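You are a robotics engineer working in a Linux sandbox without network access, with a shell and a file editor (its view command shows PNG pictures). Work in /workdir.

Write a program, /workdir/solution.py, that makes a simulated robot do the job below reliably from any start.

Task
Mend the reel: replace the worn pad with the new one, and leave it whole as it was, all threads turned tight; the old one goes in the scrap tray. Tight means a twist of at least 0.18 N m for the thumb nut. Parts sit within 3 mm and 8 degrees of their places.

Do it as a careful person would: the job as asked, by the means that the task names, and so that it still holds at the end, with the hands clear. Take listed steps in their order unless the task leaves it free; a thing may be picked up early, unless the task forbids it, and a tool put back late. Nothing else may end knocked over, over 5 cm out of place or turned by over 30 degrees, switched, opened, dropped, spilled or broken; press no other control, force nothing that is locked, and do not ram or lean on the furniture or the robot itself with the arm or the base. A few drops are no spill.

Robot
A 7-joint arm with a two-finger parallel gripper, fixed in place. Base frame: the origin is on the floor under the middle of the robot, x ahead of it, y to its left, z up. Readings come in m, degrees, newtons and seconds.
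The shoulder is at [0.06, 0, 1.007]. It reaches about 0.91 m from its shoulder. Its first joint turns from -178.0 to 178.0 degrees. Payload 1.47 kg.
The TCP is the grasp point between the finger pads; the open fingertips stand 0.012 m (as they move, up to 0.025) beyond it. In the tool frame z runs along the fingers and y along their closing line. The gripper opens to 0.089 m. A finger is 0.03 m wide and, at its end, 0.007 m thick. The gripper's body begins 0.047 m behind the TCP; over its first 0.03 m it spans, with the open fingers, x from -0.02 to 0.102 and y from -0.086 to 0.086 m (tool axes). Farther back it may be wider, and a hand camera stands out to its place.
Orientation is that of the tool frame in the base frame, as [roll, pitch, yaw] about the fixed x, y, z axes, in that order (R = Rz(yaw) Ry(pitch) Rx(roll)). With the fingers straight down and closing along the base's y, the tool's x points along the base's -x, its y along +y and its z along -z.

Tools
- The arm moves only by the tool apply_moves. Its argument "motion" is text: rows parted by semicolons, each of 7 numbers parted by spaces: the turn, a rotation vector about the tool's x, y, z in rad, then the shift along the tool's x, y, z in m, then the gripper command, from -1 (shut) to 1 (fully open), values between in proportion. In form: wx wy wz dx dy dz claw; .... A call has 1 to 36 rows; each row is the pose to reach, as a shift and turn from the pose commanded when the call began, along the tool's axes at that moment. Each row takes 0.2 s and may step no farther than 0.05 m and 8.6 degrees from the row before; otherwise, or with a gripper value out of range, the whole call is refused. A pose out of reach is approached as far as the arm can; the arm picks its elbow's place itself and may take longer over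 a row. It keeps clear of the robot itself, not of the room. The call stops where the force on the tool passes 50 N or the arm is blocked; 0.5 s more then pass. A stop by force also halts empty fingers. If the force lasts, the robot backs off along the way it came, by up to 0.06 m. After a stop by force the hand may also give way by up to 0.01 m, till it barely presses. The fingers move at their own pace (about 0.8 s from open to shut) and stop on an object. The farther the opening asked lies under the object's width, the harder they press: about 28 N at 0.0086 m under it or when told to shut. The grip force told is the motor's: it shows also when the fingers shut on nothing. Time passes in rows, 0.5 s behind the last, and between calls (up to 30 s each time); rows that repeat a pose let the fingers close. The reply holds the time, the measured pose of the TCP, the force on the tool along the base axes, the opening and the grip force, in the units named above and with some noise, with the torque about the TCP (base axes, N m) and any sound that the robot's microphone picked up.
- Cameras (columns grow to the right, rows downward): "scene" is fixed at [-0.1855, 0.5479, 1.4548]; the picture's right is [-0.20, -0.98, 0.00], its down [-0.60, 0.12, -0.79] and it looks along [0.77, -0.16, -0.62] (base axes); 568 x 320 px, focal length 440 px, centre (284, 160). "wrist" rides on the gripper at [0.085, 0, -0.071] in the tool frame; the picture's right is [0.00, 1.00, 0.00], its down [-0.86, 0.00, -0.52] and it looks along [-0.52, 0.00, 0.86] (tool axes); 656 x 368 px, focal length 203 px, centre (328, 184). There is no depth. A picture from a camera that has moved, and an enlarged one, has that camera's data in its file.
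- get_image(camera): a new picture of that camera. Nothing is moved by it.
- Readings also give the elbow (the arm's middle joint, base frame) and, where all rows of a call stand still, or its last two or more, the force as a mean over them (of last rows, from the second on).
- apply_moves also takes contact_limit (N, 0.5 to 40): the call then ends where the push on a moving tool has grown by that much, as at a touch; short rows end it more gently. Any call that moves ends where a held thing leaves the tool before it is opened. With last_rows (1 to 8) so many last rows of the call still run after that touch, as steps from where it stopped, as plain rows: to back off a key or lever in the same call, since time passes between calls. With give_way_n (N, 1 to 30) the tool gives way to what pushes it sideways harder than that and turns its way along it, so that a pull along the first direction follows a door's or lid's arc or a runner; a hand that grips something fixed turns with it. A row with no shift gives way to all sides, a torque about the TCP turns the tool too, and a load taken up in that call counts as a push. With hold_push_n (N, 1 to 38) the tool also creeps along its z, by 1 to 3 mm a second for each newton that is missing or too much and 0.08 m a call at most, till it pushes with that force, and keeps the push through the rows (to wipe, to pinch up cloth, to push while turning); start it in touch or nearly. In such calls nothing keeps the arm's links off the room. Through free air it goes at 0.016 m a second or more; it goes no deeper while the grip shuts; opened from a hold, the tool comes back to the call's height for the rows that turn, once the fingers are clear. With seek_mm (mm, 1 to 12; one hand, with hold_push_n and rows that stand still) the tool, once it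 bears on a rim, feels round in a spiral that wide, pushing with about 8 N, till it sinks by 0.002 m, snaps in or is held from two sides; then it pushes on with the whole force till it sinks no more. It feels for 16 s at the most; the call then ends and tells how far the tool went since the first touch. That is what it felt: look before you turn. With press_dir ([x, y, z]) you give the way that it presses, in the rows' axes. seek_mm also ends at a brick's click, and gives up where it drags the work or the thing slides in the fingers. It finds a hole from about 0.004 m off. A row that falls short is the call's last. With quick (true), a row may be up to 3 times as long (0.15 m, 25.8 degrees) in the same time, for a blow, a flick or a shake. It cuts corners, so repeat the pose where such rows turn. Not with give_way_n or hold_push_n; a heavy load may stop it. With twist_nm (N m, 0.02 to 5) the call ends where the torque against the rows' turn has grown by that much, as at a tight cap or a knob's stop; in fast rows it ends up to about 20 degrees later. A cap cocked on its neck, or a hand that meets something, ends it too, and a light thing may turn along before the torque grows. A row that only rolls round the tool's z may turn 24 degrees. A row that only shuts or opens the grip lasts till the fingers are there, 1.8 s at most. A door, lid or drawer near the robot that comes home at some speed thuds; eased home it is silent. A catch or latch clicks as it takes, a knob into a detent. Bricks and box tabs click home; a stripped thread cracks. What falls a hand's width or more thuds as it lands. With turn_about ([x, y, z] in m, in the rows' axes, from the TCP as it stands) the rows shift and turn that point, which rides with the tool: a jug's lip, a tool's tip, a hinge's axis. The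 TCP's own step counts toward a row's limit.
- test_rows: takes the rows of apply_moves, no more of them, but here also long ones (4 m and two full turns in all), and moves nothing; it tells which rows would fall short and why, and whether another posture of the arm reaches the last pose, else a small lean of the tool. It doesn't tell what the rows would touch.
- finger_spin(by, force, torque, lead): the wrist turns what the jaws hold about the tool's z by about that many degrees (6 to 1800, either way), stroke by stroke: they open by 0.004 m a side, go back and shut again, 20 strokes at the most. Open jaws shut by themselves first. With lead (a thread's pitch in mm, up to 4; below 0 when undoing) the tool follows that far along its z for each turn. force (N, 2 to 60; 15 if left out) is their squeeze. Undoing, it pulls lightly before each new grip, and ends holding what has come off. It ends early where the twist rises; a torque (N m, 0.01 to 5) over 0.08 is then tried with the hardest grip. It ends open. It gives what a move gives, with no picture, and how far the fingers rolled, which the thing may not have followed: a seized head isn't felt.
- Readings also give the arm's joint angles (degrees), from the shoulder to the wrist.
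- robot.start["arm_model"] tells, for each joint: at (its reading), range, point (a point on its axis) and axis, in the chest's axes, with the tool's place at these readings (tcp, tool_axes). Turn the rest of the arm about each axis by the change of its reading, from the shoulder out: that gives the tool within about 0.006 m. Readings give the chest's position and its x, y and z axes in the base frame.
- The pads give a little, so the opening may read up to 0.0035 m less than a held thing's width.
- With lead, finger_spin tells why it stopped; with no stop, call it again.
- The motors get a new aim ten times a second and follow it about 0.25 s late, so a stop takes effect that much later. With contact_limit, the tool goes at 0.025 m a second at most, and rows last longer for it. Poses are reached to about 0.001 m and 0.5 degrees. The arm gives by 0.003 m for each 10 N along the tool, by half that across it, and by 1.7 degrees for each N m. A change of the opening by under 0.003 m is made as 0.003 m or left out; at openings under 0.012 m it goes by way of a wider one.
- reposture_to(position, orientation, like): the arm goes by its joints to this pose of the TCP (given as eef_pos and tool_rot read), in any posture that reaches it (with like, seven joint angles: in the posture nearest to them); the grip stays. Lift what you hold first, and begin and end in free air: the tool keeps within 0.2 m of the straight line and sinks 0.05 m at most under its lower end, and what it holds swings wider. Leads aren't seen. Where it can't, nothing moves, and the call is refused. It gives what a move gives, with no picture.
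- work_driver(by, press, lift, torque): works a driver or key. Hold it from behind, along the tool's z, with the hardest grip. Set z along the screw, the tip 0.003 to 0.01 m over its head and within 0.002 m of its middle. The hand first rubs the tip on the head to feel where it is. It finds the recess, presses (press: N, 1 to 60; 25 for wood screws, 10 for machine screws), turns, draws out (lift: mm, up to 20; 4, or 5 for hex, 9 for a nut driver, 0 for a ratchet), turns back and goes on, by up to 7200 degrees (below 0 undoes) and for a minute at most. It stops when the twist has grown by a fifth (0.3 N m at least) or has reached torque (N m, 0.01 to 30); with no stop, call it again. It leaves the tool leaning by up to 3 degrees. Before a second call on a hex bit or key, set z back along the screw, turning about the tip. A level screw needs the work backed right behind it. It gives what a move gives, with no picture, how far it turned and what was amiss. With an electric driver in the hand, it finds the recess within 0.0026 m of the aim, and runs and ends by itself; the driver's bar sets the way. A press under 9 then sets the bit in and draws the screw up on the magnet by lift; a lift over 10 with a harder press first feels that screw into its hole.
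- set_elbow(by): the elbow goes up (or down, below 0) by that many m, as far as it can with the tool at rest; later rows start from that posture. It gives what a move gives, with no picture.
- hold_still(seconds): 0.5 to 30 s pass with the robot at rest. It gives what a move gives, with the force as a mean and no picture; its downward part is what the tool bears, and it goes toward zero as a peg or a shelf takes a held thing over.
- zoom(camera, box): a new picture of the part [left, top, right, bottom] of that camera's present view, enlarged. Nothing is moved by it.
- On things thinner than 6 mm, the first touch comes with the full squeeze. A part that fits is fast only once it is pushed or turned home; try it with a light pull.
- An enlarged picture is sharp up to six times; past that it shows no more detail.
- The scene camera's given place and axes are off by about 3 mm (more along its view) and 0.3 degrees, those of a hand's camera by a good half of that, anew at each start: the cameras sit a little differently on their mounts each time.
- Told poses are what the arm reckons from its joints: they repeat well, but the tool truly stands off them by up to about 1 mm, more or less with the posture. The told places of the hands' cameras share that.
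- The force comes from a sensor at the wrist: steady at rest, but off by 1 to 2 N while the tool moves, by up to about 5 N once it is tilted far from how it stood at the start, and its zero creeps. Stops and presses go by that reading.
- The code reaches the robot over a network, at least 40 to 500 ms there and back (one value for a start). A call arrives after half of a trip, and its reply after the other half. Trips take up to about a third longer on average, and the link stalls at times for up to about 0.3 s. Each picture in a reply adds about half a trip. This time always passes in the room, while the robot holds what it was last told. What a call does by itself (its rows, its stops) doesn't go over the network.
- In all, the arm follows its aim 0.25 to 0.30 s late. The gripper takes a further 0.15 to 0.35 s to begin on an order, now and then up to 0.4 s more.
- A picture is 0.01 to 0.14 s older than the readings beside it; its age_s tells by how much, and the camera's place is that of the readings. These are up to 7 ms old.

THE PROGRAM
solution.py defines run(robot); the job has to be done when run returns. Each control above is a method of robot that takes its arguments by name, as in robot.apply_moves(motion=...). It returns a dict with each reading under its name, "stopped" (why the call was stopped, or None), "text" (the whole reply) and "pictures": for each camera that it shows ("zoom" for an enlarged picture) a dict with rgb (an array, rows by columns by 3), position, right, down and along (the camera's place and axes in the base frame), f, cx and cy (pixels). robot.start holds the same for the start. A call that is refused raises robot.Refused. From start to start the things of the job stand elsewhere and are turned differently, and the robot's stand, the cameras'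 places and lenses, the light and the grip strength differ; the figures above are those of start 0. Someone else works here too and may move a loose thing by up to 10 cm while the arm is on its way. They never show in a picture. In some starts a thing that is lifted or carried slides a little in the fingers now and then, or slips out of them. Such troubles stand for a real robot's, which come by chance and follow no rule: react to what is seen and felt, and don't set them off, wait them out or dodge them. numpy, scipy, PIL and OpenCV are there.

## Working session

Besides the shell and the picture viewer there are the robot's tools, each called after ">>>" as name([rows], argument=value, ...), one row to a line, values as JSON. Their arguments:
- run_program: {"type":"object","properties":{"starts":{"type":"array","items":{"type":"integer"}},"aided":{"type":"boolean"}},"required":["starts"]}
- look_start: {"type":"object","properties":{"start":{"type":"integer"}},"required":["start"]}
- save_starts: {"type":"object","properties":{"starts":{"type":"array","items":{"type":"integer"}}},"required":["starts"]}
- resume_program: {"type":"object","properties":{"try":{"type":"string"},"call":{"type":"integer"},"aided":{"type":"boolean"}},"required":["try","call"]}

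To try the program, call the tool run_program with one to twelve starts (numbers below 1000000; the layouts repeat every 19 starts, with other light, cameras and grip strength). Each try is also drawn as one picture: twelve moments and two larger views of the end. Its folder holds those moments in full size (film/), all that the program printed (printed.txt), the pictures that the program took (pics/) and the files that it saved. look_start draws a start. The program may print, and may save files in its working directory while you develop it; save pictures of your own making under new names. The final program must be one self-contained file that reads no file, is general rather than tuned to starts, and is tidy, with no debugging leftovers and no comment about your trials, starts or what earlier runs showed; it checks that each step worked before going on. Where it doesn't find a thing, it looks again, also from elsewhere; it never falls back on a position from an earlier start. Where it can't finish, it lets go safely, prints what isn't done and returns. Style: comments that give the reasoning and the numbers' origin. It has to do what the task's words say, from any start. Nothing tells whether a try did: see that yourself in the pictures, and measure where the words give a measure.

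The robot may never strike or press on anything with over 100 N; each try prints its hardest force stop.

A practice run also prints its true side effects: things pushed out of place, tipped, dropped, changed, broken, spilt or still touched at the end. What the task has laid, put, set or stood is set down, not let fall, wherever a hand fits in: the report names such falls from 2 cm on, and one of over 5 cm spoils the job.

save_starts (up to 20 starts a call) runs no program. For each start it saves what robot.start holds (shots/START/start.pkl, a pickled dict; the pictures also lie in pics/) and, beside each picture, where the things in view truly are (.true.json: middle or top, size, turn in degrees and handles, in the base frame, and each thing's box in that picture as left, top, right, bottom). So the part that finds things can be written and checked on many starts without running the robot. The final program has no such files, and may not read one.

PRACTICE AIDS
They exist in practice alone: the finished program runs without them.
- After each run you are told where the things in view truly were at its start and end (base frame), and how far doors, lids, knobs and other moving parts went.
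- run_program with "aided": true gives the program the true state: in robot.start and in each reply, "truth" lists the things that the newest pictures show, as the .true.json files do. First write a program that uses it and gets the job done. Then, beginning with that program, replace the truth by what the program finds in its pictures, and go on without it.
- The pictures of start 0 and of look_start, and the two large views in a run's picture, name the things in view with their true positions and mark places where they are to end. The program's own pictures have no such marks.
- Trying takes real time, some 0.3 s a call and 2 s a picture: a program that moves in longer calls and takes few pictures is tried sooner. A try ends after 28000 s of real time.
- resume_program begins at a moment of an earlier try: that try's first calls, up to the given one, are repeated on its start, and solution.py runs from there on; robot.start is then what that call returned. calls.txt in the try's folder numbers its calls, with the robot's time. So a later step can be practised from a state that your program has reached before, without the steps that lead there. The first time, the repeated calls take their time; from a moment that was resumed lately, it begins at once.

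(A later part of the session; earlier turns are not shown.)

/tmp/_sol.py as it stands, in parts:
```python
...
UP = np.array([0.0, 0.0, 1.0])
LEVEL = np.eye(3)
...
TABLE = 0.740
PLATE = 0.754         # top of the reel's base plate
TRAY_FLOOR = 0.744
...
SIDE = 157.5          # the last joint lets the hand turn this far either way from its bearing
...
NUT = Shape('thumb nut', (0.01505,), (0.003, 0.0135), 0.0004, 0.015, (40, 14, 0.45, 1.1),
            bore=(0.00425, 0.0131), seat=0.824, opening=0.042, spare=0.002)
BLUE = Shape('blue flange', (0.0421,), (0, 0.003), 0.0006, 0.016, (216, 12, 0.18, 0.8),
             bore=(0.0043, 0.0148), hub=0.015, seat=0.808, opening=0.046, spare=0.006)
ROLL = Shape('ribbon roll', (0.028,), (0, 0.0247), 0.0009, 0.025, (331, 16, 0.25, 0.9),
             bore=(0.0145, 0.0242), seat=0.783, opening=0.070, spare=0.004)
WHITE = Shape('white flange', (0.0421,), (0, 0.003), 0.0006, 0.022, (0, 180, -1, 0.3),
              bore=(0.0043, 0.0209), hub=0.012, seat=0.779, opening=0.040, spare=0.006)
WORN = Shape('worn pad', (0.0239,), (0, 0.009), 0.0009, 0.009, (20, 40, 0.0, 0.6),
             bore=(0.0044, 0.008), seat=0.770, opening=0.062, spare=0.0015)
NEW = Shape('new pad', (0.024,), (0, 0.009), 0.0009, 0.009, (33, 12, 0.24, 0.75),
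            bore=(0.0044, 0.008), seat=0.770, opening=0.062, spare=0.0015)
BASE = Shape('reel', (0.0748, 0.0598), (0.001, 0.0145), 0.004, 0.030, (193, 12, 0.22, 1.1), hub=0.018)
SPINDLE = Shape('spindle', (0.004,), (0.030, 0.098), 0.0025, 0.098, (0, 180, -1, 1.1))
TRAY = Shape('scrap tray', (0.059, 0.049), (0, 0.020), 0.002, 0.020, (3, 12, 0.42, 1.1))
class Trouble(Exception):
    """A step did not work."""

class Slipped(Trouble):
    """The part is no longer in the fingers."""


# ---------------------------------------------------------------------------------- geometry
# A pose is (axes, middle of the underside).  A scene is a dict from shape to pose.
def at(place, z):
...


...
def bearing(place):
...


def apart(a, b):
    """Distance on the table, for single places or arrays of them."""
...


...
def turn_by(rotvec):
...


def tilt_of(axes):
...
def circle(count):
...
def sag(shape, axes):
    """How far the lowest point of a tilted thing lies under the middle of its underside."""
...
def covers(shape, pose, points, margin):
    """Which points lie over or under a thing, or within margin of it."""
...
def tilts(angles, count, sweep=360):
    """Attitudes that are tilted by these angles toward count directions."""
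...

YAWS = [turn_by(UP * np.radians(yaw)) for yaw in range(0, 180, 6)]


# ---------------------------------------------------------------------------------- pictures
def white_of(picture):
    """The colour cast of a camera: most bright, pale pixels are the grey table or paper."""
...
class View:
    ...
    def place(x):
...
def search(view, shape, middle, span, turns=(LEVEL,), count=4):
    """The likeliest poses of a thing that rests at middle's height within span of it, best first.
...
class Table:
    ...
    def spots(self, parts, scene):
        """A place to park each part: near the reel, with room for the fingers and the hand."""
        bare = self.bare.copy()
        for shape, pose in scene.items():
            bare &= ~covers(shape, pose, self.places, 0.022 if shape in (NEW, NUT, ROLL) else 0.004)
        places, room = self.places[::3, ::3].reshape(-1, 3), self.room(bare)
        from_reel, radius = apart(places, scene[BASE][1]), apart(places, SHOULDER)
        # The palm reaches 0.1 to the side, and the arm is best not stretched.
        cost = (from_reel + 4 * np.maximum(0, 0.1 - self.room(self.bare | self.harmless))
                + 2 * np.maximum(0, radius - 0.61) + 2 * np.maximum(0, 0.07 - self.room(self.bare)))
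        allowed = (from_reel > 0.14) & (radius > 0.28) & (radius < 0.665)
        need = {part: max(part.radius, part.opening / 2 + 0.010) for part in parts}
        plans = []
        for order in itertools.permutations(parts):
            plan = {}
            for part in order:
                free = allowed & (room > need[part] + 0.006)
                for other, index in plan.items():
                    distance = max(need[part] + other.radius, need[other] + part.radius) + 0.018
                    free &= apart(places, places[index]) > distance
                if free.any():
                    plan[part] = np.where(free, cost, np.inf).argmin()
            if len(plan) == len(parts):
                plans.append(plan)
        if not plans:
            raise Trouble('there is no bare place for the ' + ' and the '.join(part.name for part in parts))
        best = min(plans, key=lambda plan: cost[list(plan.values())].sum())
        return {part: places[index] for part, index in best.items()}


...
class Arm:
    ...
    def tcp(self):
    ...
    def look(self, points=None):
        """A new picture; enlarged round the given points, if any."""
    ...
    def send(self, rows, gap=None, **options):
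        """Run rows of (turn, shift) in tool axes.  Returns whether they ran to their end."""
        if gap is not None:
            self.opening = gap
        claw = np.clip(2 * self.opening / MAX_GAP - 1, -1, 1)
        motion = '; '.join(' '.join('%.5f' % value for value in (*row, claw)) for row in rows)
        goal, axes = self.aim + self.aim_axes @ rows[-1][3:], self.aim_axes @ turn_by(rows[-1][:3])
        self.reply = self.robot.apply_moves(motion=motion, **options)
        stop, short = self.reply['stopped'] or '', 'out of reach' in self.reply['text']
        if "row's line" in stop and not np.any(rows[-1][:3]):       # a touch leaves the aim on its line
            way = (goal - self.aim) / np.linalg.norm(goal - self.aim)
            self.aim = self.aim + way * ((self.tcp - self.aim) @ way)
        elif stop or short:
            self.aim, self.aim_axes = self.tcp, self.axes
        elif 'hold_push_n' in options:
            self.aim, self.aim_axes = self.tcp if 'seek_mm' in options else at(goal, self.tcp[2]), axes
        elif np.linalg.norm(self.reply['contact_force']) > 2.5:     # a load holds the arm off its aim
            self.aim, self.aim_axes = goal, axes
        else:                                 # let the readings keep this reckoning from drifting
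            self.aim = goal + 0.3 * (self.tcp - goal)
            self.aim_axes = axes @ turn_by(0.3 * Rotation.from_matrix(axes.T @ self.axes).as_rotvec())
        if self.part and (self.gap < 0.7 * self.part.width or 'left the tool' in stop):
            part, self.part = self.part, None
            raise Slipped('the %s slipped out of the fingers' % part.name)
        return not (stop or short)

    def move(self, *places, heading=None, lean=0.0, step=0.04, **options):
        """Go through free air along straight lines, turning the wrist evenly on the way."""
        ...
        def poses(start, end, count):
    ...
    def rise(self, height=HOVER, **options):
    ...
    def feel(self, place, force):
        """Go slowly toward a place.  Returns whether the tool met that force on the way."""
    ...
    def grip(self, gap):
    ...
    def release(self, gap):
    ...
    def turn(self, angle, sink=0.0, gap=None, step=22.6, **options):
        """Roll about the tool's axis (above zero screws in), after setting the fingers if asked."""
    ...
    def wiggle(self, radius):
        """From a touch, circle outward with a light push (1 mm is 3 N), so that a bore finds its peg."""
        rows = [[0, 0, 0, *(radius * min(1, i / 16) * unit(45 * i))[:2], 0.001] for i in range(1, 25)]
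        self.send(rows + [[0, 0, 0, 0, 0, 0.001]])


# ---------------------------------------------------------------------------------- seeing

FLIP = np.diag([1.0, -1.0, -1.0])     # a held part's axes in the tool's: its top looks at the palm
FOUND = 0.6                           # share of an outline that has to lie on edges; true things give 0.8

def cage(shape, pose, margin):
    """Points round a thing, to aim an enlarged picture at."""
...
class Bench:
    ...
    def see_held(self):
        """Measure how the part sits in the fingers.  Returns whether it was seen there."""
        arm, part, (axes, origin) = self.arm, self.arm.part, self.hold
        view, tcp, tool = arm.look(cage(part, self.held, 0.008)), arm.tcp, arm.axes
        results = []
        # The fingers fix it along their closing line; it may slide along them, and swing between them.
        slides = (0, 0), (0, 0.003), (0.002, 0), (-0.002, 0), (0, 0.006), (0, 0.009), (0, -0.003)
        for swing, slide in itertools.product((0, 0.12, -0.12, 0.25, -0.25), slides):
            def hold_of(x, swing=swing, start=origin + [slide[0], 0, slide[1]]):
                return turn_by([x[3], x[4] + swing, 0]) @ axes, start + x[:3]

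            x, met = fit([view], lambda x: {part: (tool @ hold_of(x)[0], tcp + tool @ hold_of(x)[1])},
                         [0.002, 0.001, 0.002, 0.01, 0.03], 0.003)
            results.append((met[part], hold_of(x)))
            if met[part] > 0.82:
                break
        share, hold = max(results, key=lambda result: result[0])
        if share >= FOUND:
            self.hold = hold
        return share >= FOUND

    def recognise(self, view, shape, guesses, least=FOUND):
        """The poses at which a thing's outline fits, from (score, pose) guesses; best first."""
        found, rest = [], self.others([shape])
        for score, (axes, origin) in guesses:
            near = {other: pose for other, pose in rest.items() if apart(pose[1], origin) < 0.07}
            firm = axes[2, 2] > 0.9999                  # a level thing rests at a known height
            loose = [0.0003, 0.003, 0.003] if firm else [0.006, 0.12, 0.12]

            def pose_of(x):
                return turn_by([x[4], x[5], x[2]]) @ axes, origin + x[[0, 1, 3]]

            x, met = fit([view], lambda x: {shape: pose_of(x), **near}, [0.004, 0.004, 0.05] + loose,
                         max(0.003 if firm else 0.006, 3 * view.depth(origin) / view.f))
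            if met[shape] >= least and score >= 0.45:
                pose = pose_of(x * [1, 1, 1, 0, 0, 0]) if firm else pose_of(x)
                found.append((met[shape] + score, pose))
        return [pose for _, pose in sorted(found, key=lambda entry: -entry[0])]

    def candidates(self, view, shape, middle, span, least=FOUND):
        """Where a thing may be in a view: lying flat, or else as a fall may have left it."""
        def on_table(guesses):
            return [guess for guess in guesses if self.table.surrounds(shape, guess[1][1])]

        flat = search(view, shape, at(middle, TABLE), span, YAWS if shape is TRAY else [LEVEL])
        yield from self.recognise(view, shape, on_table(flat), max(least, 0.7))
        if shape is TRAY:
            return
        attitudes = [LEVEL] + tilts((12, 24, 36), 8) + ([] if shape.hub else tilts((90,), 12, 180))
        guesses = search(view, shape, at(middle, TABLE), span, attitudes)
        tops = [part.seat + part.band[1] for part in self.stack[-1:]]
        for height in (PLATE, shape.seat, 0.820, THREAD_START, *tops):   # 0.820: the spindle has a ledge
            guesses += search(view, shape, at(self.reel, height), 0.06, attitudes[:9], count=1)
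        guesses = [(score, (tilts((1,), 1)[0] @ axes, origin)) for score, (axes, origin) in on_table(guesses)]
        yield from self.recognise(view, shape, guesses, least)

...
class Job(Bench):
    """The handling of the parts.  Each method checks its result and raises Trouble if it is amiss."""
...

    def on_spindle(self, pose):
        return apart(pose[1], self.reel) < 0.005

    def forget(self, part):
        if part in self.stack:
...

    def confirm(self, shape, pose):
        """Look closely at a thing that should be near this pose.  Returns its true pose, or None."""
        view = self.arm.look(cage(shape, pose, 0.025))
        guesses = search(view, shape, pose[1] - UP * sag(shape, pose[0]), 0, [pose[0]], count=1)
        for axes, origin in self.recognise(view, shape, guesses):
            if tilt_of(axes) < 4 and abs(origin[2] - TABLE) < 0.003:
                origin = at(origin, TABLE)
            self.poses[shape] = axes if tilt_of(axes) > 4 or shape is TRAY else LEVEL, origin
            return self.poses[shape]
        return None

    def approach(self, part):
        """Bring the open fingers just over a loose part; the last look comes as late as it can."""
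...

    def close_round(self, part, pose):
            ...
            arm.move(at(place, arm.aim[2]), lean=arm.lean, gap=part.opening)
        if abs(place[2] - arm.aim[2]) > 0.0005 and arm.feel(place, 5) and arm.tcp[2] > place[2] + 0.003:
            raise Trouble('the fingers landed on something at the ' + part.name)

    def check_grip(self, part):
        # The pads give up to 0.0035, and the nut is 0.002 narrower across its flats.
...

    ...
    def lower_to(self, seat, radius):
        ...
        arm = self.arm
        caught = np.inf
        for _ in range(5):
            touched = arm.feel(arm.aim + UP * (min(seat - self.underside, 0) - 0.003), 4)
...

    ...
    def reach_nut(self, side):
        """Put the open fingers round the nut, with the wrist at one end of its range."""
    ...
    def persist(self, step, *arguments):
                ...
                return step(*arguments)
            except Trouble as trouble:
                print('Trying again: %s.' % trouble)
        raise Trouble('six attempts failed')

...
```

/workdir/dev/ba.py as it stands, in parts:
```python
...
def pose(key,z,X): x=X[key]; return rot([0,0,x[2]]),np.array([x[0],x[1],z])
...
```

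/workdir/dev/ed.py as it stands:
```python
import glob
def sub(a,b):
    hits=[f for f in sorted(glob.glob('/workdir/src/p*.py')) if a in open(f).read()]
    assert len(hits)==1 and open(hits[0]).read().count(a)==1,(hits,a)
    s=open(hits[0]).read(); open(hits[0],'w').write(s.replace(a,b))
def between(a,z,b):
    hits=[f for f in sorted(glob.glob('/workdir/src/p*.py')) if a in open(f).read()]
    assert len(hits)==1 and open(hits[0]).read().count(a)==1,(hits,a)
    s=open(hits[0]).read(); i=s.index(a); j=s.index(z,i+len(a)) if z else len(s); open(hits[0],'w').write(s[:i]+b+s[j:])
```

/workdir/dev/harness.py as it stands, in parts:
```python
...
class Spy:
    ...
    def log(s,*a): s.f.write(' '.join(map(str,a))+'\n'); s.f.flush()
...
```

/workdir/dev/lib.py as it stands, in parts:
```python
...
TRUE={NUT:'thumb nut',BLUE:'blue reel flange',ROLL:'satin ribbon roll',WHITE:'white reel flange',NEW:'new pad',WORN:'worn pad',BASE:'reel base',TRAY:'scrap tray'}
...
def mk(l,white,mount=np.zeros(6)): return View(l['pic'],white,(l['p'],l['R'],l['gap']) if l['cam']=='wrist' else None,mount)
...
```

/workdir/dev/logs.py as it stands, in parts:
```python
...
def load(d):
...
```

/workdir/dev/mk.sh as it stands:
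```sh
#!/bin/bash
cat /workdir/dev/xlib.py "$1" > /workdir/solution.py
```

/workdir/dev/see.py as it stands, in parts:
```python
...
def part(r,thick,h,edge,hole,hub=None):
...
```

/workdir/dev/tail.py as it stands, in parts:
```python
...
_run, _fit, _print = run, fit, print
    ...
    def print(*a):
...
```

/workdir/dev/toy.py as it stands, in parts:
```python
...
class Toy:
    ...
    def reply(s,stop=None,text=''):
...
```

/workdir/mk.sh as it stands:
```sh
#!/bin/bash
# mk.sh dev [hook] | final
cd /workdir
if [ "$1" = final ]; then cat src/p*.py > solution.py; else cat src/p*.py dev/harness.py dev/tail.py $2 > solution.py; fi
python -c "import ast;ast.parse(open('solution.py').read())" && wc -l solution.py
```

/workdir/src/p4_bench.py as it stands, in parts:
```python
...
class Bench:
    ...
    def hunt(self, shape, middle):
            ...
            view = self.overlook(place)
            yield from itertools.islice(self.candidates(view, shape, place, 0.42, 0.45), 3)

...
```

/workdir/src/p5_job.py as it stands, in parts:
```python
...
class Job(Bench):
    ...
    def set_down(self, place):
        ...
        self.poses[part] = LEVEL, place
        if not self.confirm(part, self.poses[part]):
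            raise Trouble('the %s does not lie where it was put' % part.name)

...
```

View /workdir/m1.png

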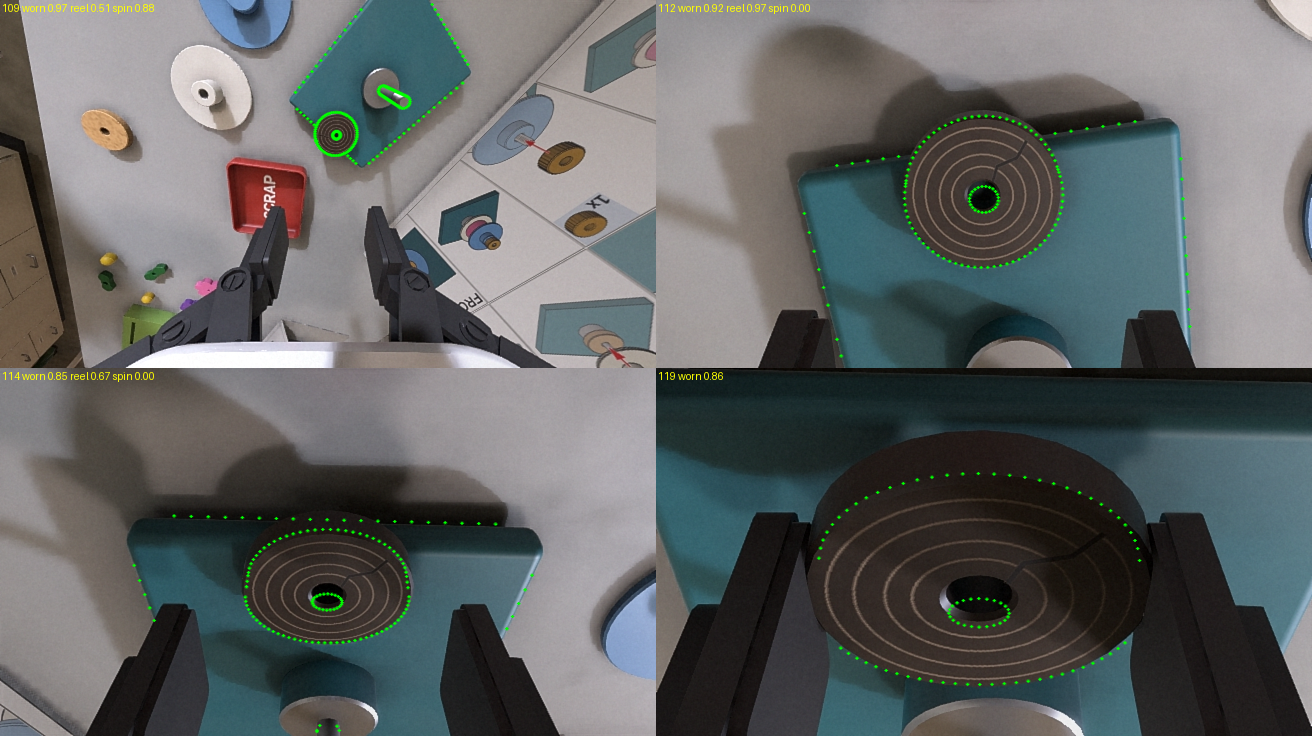

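```bash
cd /workdir && cp -r src src_v1 && python - <<'E'
import sys; sys.path.insert(0,'dev')
from ed import *
sub("PLATE = 0.754         #","PLATE = 0.7545        #")
sub('''class Slipped(Trouble):
    """The part is no longer in the fingers."""


''','')
sub("raise Slipped(","raise Trouble(")
sub('''    def on_spindle(self, pose):
        return apart(pose[1], self.reel) < 0.005

''','')
sub('''                found.append((met[shape] + score, pose))
        return''','''                found.append((met[shape] + score + 0.15 * firm, pose))      # a tilt has to prove itself
                if met[shape] > SURE and firm:
                    break
        return''')
sub("FOUND = 0.6                           # share of an outline that has to lie on edges; true things give 0.8",
"FOUND = 0.6                           # share of an outline that has to lie on edges; clutter gives less\nSURE = 0.9                            # share from which no better fit is looked for")
sub("            if met[part] > 0.82:","            if met[part] > SURE:")
between('''    def confirm(self, shape, pose):''','''    def approach(''','''    def ground(self, shape, place):
        """The height at which a thing would lie flat at a place."""
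        if apart(place, self.reel) < 0.006:
            return shape.seat
        for under, height in ((BASE, PLATE), (TRAY, TRAY_FLOOR)):
            if under is not shape and under in self.poses and covers(under, self.poses[under], place, 0):
                return height
        return TABLE

    def confirm(self, shape, pose):
        """Look closely at a thing that should be near this pose.  Returns its true pose, or None."""
        view, (axes, origin) = self.arm.look(cage(shape, pose, 0.025)), pose
        flat = axes if shape is TRAY else LEVEL
        guesses = search(view, shape, at(origin, self.ground(shape, origin)), 0, [flat], count=1)
        # A fit can catch on a groove or a shadow, so it is also begun a little to each side.
        guesses += [(score, (flat, place + 0.002 * step)) for score, (_, place) in guesses for step in circle(4)]
        if shape is not TRAY and (tilt_of(axes) > 0.5 or origin[2] > self.ground(shape, origin) + 0.001):
            guesses += search(view, shape, origin - UP * sag(shape, axes), 0, [ASKEW @ axes], count=1)
        for axes, origin in self.recognise(view, shape, guesses):
            self.poses[shape] = axes if tilt_of(axes) > 4 or shape is TRAY else LEVEL, origin
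            return self.poses[shape]
        return None

''')
sub("(tilts((1,), 1)[0] @ axes, origin)","(ASKEW @ axes, origin)")
sub("YAWS = [turn_by(UP * np.radians(yaw)) for yaw in range(0, 180, 6)]\n","YAWS = [turn_by(UP * np.radians(yaw)) for yaw in range(0, 180, 6)]\nASKEW = tilts((1,), 1)[0]     # a guess that is not quite level has its height and tilt fitted too\n")
between('''        if abs(place[2] - arm.aim[2]) > 0.0005 and arm.feel(place, 5)''','''    def check_grip(''','''        unloaded = arm.reply['contact_force'][2]
        if abs(place[2] - arm.aim[2]) > 0.0005 and (arm.feel(place, 4) or arm.reply['contact_force'][2] > unloaded + 2):
            if arm.tcp[2] > place[2] + 0.003:
                raise Trouble('the fingers landed on something at the ' + part.name)
            arm.move(arm.tcp + UP * 0.003, lean=arm.lean)       # the tips move out by that much as they shut

''')
sub('''        self.send(rows + [[0, 0, 0, 0, 0, 0.001]])
''','''        self.send(rows + [[0, 0, 0, 0, 0, 0.001]])
        # Then follow what the peg pushes sideways, or the bore rubs; the arm gives 0.15 mm a newton.
        self.send([[0, 0, 0, *(0.00015 * at(self.reply['contact_force'], 0) @ self.aim_axes)]])
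''')
sub('''        caught = np.inf
        for _ in range(5):''','''        caught = np.inf
        for _ in range(10):''')
sub('''            except Trouble as trouble:
                print('Trying again''','''            except (Trouble, self.arm.robot.Refused) as trouble:
                print('Trying again''')
E
cat > /tmp/c1.py <<'E'
# replay confirm() on logged pictures, from the logged truth plus an offset
import sys; sys.path.insert(0,'/workdir/dev')
from lib import *
from multiprocessing import Pool
SH={s.name:s for s in (NUT,BLUE,ROLL,WHITE,WORN,NEW,BASE,SPINDLE,TRAY)}
class A: pass
def one(d):
    L=load(d); out=[]; rng=np.random.default_rng(0)
    white=white_of([l for l in L if l['cam']=='wrist' and 'find_reel' in l['tag']][-1]['pic'])
    reel=None; tray=None
    for l in L:
        for f in l.get('fits',[]):
            if 'reel' in f and 'fit_reel' in l['tag']: reel=f['reel'][0]
            if next(iter(f))=='scrap tray' and f['scrap tray'][1]>0.7: tray=f['scrap tray'][0]
        if not l['tag'].endswith('confirm>recognise'): continue
        f=l['fits'][0]; s=SH[next(iter(f))]
        if s not in (WORN,TRAY): continue
        for k in range(3):
            j=Job.__new__(Job); j.arm=A(); v=mk(l,white,l['mount']); j.arm.look=lambda p=None:v; j.arm.part=None
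            j.poses={BASE:reel,SPINDLE:reel}; 
            if tray: j.poses[TRAY]=tray
            j.poses.update({SH[n]:p for n,(p,m) in list(f.items())[1:]})
            T=l['truth'][TRUE[s]]; p0=f[s.name][0]
            ax=turn_by(UP*np.radians(T['yaw']+rng.uniform(-3,3))) if s is TRAY else p0[0]
            mets=[]; import _sol; of=_sol.fit
            def ff(*a,**k):
                r=of(*a,**k); mets.append(round(r[1][s],2)); return r
            _sol.fit=ff; t0=time.time(); p=j.confirm(s,(ax,p0[1]+at(rng.normal(0,0.003,2),0))); _sol.fit=of
            out.append('%s %d %s old %.2f new %s err %s t %.1f'%(d[-2:],l['n'],s.name[:5],f[s.name][1],mets,p and (np.round(1000*(p[1]-at(T['centre'],T['foot_top_z'][0])),1).tolist(),round(tilt_of(p[0]))),time.time()-t0))
    return out
with Pool(6) as P:
    for o in P.map(one,sorted(glob.glob('runs/012_*'))): print('\n'.join(x for x in o if ',' in x.split('err')[0] or 'None' in x))
E
python /tmp/c1.py
```

```text
21 108 scrap old 0.38 new [np.float64(0.78), np.float64(0.78), np.float64(0.78), np.float64(0.78), np.float64(0.79)] err ([0.0, -0.7, 0.0], 0) t 0.3
21 108 scrap old 0.38 new [np.float64(0.3), np.float64(0.78), np.float64(0.78), np.float64(0.36), np.float64(0.4)] err ([4.1, 3.4, 0.0], 0) t 0.4
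21 108 scrap old 0.38 new [np.float64(0.78), np.float64(0.78), np.float64(0.78), np.float64(0.78), np.float64(0.78)] err ([-0.8, 1.0, 0.0], 0) t 0.4
21 113 scrap old 0.76 new [np.float64(0.76), np.float64(0.76), np.float64(0.76), np.float64(0.76), np.float64(0.76)] err ([-1.0, 1.1, 0.0], 0) t 0.4
21 113 scrap old 0.76 new [np.float64(0.76), np.float64(0.44), np.float64(0.76), np.float64(0.76), np.float64(0.7)] err ([-1.0, 1.1, 0.0], 0) t 0.3
21 113 scrap old 0.76 new [np.float64(0.76), np.float64(0.35), np.float64(0.76), np.float64(0.78), np.float64(0.7)] err ([-1.0, 1.1, 0.0], 0) t 0.3
21 119 worn  old 0.88 new [np.float64(0.88), np.float64(0.88), np.float64(0.46), np.float64(0.67), np.float64(0.86)] err ([-1.0, -0.4, 0.0], 0) t 0.4
21 119 worn  old 0.88 new [np.float64(0.89), np.float64(0.89), np.float64(0.6), np.float64(0.65), np.float64(0.88)] err ([-1.0, -0.4, 0.0], 0) t 0.5
21 119 worn  old 0.88 new [np.float64(0.88), np.float64(0.67), np.float64(0.54), np.float64(0.89), np.float64(0.87)] err ([-1.0, -0.4, 0.0], 0) t 0.3
23 106 scrap old 0.93 new [np.float64(0.46), np.float64(0.42), np.float64(0.91)] err ([-1.4, 0.2, 0.0], 0) t 0.3
23 112 worn  old 0.88 new [np.float64(0.81), np.float64(0.74), np.float64(0.87), np.float64(0.88), np.float64(0.62)] err ([-0.3, 0.5, 0.0], 0) t 0.5
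23 112 worn  old 0.88 new [np.float64(0.87), np.float64(0.92)] err ([-0.2, 0.6, 0.0], 0) t 0.2
23 112 worn  old 0.88 new [np.float64(0.74), np.float64(0.74), np.float64(0.9)] err ([-0.2, 0.6, 0.0], 0) t 0.3
24 106 scrap old 0.78 new [np.float64(0.78), np.float64(0.78), np.float64(0.89), np.float64(0.76), np.float64(0.78)] err ([0.5, 1.7, 0.0], 0) t 0.5
24 106 scrap old 0.78 new [np.float64(0.49), np.float64(0.58), np.float64(0.91)] err ([0.4, 1.6, 0.0], 0) t 0.2
24 106 scrap old 0.78 new [np.float64(0.76), np.float64(0.74), np.float64(0.85), np.float64(0.78), np.float64(0.78)] err ([0.5, 1.6, 0.0], 0) t 0.1
24 112 worn  old 0.93 new [np.float64(0.61), np.float64(0.45), np.float64(0.48), np.float64(0.92)] err ([0.8, 0.6, 0.0], 0) t 0.1

27 105 scrap old 0.96 new [np.float64(0.54), np.float64(0.56), np.float64(0.94)] err ([-1.0, -1.3, 0.0], 0) t 0.3
27 111 worn  old 0.66 new [np.float64(0.83), np.float64(0.69), np.float64(0.83), np.float64(0.82), np.float64(0.66)] err ([-0.7, 0.1, 0.0], 0) t 0.5
27 111 worn  old 0.66 new [np.float64(0.82), np.float64(0.83), np.float64(0.83), np.float64(0.57), np.float64(0.66)] err ([-0.7, 0.1, 0.0], 0) t 0.3
27 111 worn  old 0.66 new [np.float64(0.82), np.float64(0.83), np.float64(0.83), np.float64(0.62), np.float64(0.63)] err ([-0.7, 0.1, 0.0], 0) t 0.4
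28 107 scrap old 0.81 new [np.float64(0.79), np.float64(0.79), np.float64(0.81), np.float64(0.81), np.float64(0.83)] err ([-0.5, 0.1, 0.0], 0) t 0.2
28 107 scrap old 0.81 new [np.float64(0.81), np.float64(0.81), np.float64(0.81), np.float64(0.81), np.float64(0.55)] err ([-0.5, 0.1, 0.0], 0) t 0.1
28 107 scrap old 0.81 new [np.float64(0.83), np.float64(0.81), np.float64(0.81), np.float64(0.81), np.float64(0.83)] err ([-0.5, 0.1, 0.0], 0) t 0.1
28 113 worn  old 0.96 new [np.float64(0.69), np.float64(0.64), np.float64(0.96)] err ([-0.5, 1.0, 0.0], 0) t 0.2
29 107 scrap old 0.83 new [np.float64(0.81), np.float64(0.72), np.float64(0.83), np.float64(0.83), np.float64(0.82)] err ([-0.4, -0.7, 0.0], 0) t 0.3
29 107 scrap old 0.83 new [np.float64(0.83), np.float64(0.52), np.float64(0.81), np.float64(0.85), np.float64(0.36)] err ([-0.4, -0.7, 0.0], 0) t 0.4
29 107 scrap old 0.83 new [np.float64(0.83), np.float64(0.85), np.float64(0.85), np.float64(0.83), np.float64(0.79)] err ([-0.3, -0.7, 0.0], 0) t 0.3
29 113 worn  old 0.87 new [np.float64(0.89), np.float64(0.87), np.float64(0.72), np.float64(0.65), np.float64(0.89)] err ([-0.4, -0.2, 0.0], 0) t 0.4
29 113 worn  old 0.87 new [np.float64(0.7), np.float64(0.72), np.float64(0.88), np.float64(0.88), np.float64(0.64)] err ([-0.3, -0.2, 0.0], 0) t 0.4
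30 140 scrap old 0.87 new [np.float64(0.89), np.float64(0.57), np.float64(0.87), np.float64(0.93)] err ([-0.5, -1.3, 0.0], 0) t 0.2
30 140 scrap old 0.87 new [np.float64(0.89), np.float64(0.87), np.float64(0.89), np.float64(0.94)] err ([-0.5, -1.3, 0.0], 0) t 0.2
30 146 worn  old 0.76 new [np.float64(0.89), np.float64(0.89), np.float64(0.89), np.float64(0.66), np.float64(0.75)] err ([0.2, -1.0, 0.0], 0) t 0.2
33 122 worn  old 0.76 new [np.float64(0.58), np.float64(0.55), np.float64(0.79), np.float64(0.66), np.float64(0.64)] err ([0.4, -0.1, 0.0], 0) t 0.3

36 111 scrap old 0.88 new [np.float64(0.87), np.float64(0.81), np.float64(0.81), np.float64(0.79), np.float64(0.86)] err ([-1.1, -1.0, 0.0], 0) t 0.3
36 111 scrap old 0.88 new [np.float64(0.59), np.float64(0.69), np.float64(0.83), np.float64(0.55), np.float64(0.8)] err ([-0.8, -0.5, 0.0], 0) t 0.3
36 111 scrap old 0.88 new [np.float64(0.81), np.float64(0.81), np.float64(0.79), np.float64(0.87), np.float64(0.88)] err ([-1.1, -1.0, 0.0], 0) t 0.2
36 117 worn  old 0.85 new [np.float64(0.84), np.float64(0.83), np.float64(0.84), np.float64(0.55), np.float64(0.53)] err ([-0.7, -0.2, 0.0], 0) t 0.3
36 117 worn  old 0.85 new [np.float64(0.86), np.float64(0.53), np.float64(0.85), np.float64(0.64), np.float64(0.53)] err ([-0.7, -0.2, 0.0], 0) t 0.2
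36 117 worn  old 0.85 new [np.float64(0.82), np.float64(0.85), np.float64(0.82), np.float64(0.47), np.float64(0.65)] err ([-0.7, -0.2, 0.0], 0) t 0.2
38 123 scrap old 0.80 new [np.float64(0.82), np.float64(0.85), np.float64(0.85), np.float64(0.88), np.float64(0.76)] err ([-1.0, 0.3, 0.0], 0) t 0.4
38 123 scrap old 0.80 new [np.float64(0.53), np.float64(0.9)] err ([0.2, 0.2, 0.0], 0) t 0.1
38 123 scrap old 0.80 new [np.float64(0.85), np.float64(0.85), np.float64(0.87), np.float64(0.77), np.float64(0.8)] err ([0.7, 0.9, 0.0], 0) t 0.2
38 129 worn  old 0.84 new [np.float64(0.61), np.float64(0.85), np.float64(0.86), np.float64(0.45), np.float64(0.62)] err ([1.1, 1.3, 0.0], 0) t 0.2
38 129 worn  old 0.84 new [np.float64(0.87), np.float64(0.88), np.float64(0.87), np.float64(0.62), np.float64(0.55)] err ([1.1, 1.3, 0.0], 0) t 0.2
38 129 worn  old 0.84 new [np.float64(0.86), np.float64(0.87), np.float64(0.87), np.float64(0.44), np.float64(0.62)] err ([1.1, 1.3, 0.0], 0) t 0.1
```

```bash
cd /workdir && python - <<'E'
import sys; sys.path.insert(0,'dev')
from ed import *
sub("    def confirm(self, shape, pose):","    def confirm(self, shape, pose, least=FOUND):")
sub("        for axes, origin in self.recognise(view, shape, guesses):","        for axes, origin in self.recognise(view, shape, guesses, least):")
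sub("        if not self.confirm(part, self.poses[part]):","        if not self.confirm(part, self.poses[part], LIKELY):")
sub("SURE = 0.9  ","LIKELY = 0.45                         # share that is worth a closer look, or bears out what was felt\nSURE = 0.9  ")
sub("self.candidates(view, shape, place, 0.42, 0.45)","self.candidates(view, shape, place, 0.42, LIKELY)")
E
cat > dev/hook_break.py <<'E'

def HOOK(job,spy):
    tighten=job.tighten
    def measured():
        tighten(); arm=job.arm; spy.log('BREAKAWAY')
        job.reach_nut(-SIDE+45*round((arm.heading-bearing(job.reel)+SIDE)/45)+((arm.heading-bearing(job.reel)+SIDE+22.5)%45-22.5)); arm.grip(0)
        if arm.heading-bearing(job.reel)>110: arm.turn(90,gap=NUT.opening); arm.grip(0)
        T=[]
        for _ in range(14):
            arm.turn(-1.5); arm.send([[0.0]*6]*3); T.append(round(-arm.reply['ft_torque'][2],2))
        _print('undo twists',T); arm.release(NUT.opening); arm.rise()
    job.tighten=measured
E
./mk.sh dev dev/hook_break.py && cat dev/smoke.py | head -20 && timeout 500 python dev/smoke.py 2>&1 | tail -5
```

```text
1368 solution.py
import sys,importlib.util; sys.path.insert(0,'/workdir/dev')
from toy import *
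import builtins, toy as T
T.print=lambda *a:None
sp=importlib.util.spec_from_file_location('sol','/workdir/solution.py'); m=importlib.util.module_from_spec(sp); sys.modules['sol']=m; sp.loader.exec_module(m)
os.makedirs('/tmp/smoke',exist_ok=True); os.chdir('/tmp/smoke'); m.run(Toy(int(sys.argv[1]) if len(sys.argv)>1 else 1))
undo twists [np.float64(-0.47), np.float64(-0.35), np.float64(-0.3), np.float64(-0.26), np.float64(-0.2), np.float64(-0.21), np.float64(-0.2), np.float64(-0.07), np.float64(-0.01), np.float64(0.03), np.float64(-0.01), np.float64(-0.0), np.float64(-0.02), np.float64(0.03)]
t=381 n=256 Done: the reel is whole with the new pad, the nut is tight and the worn pad is in the tray.
real min 1
```

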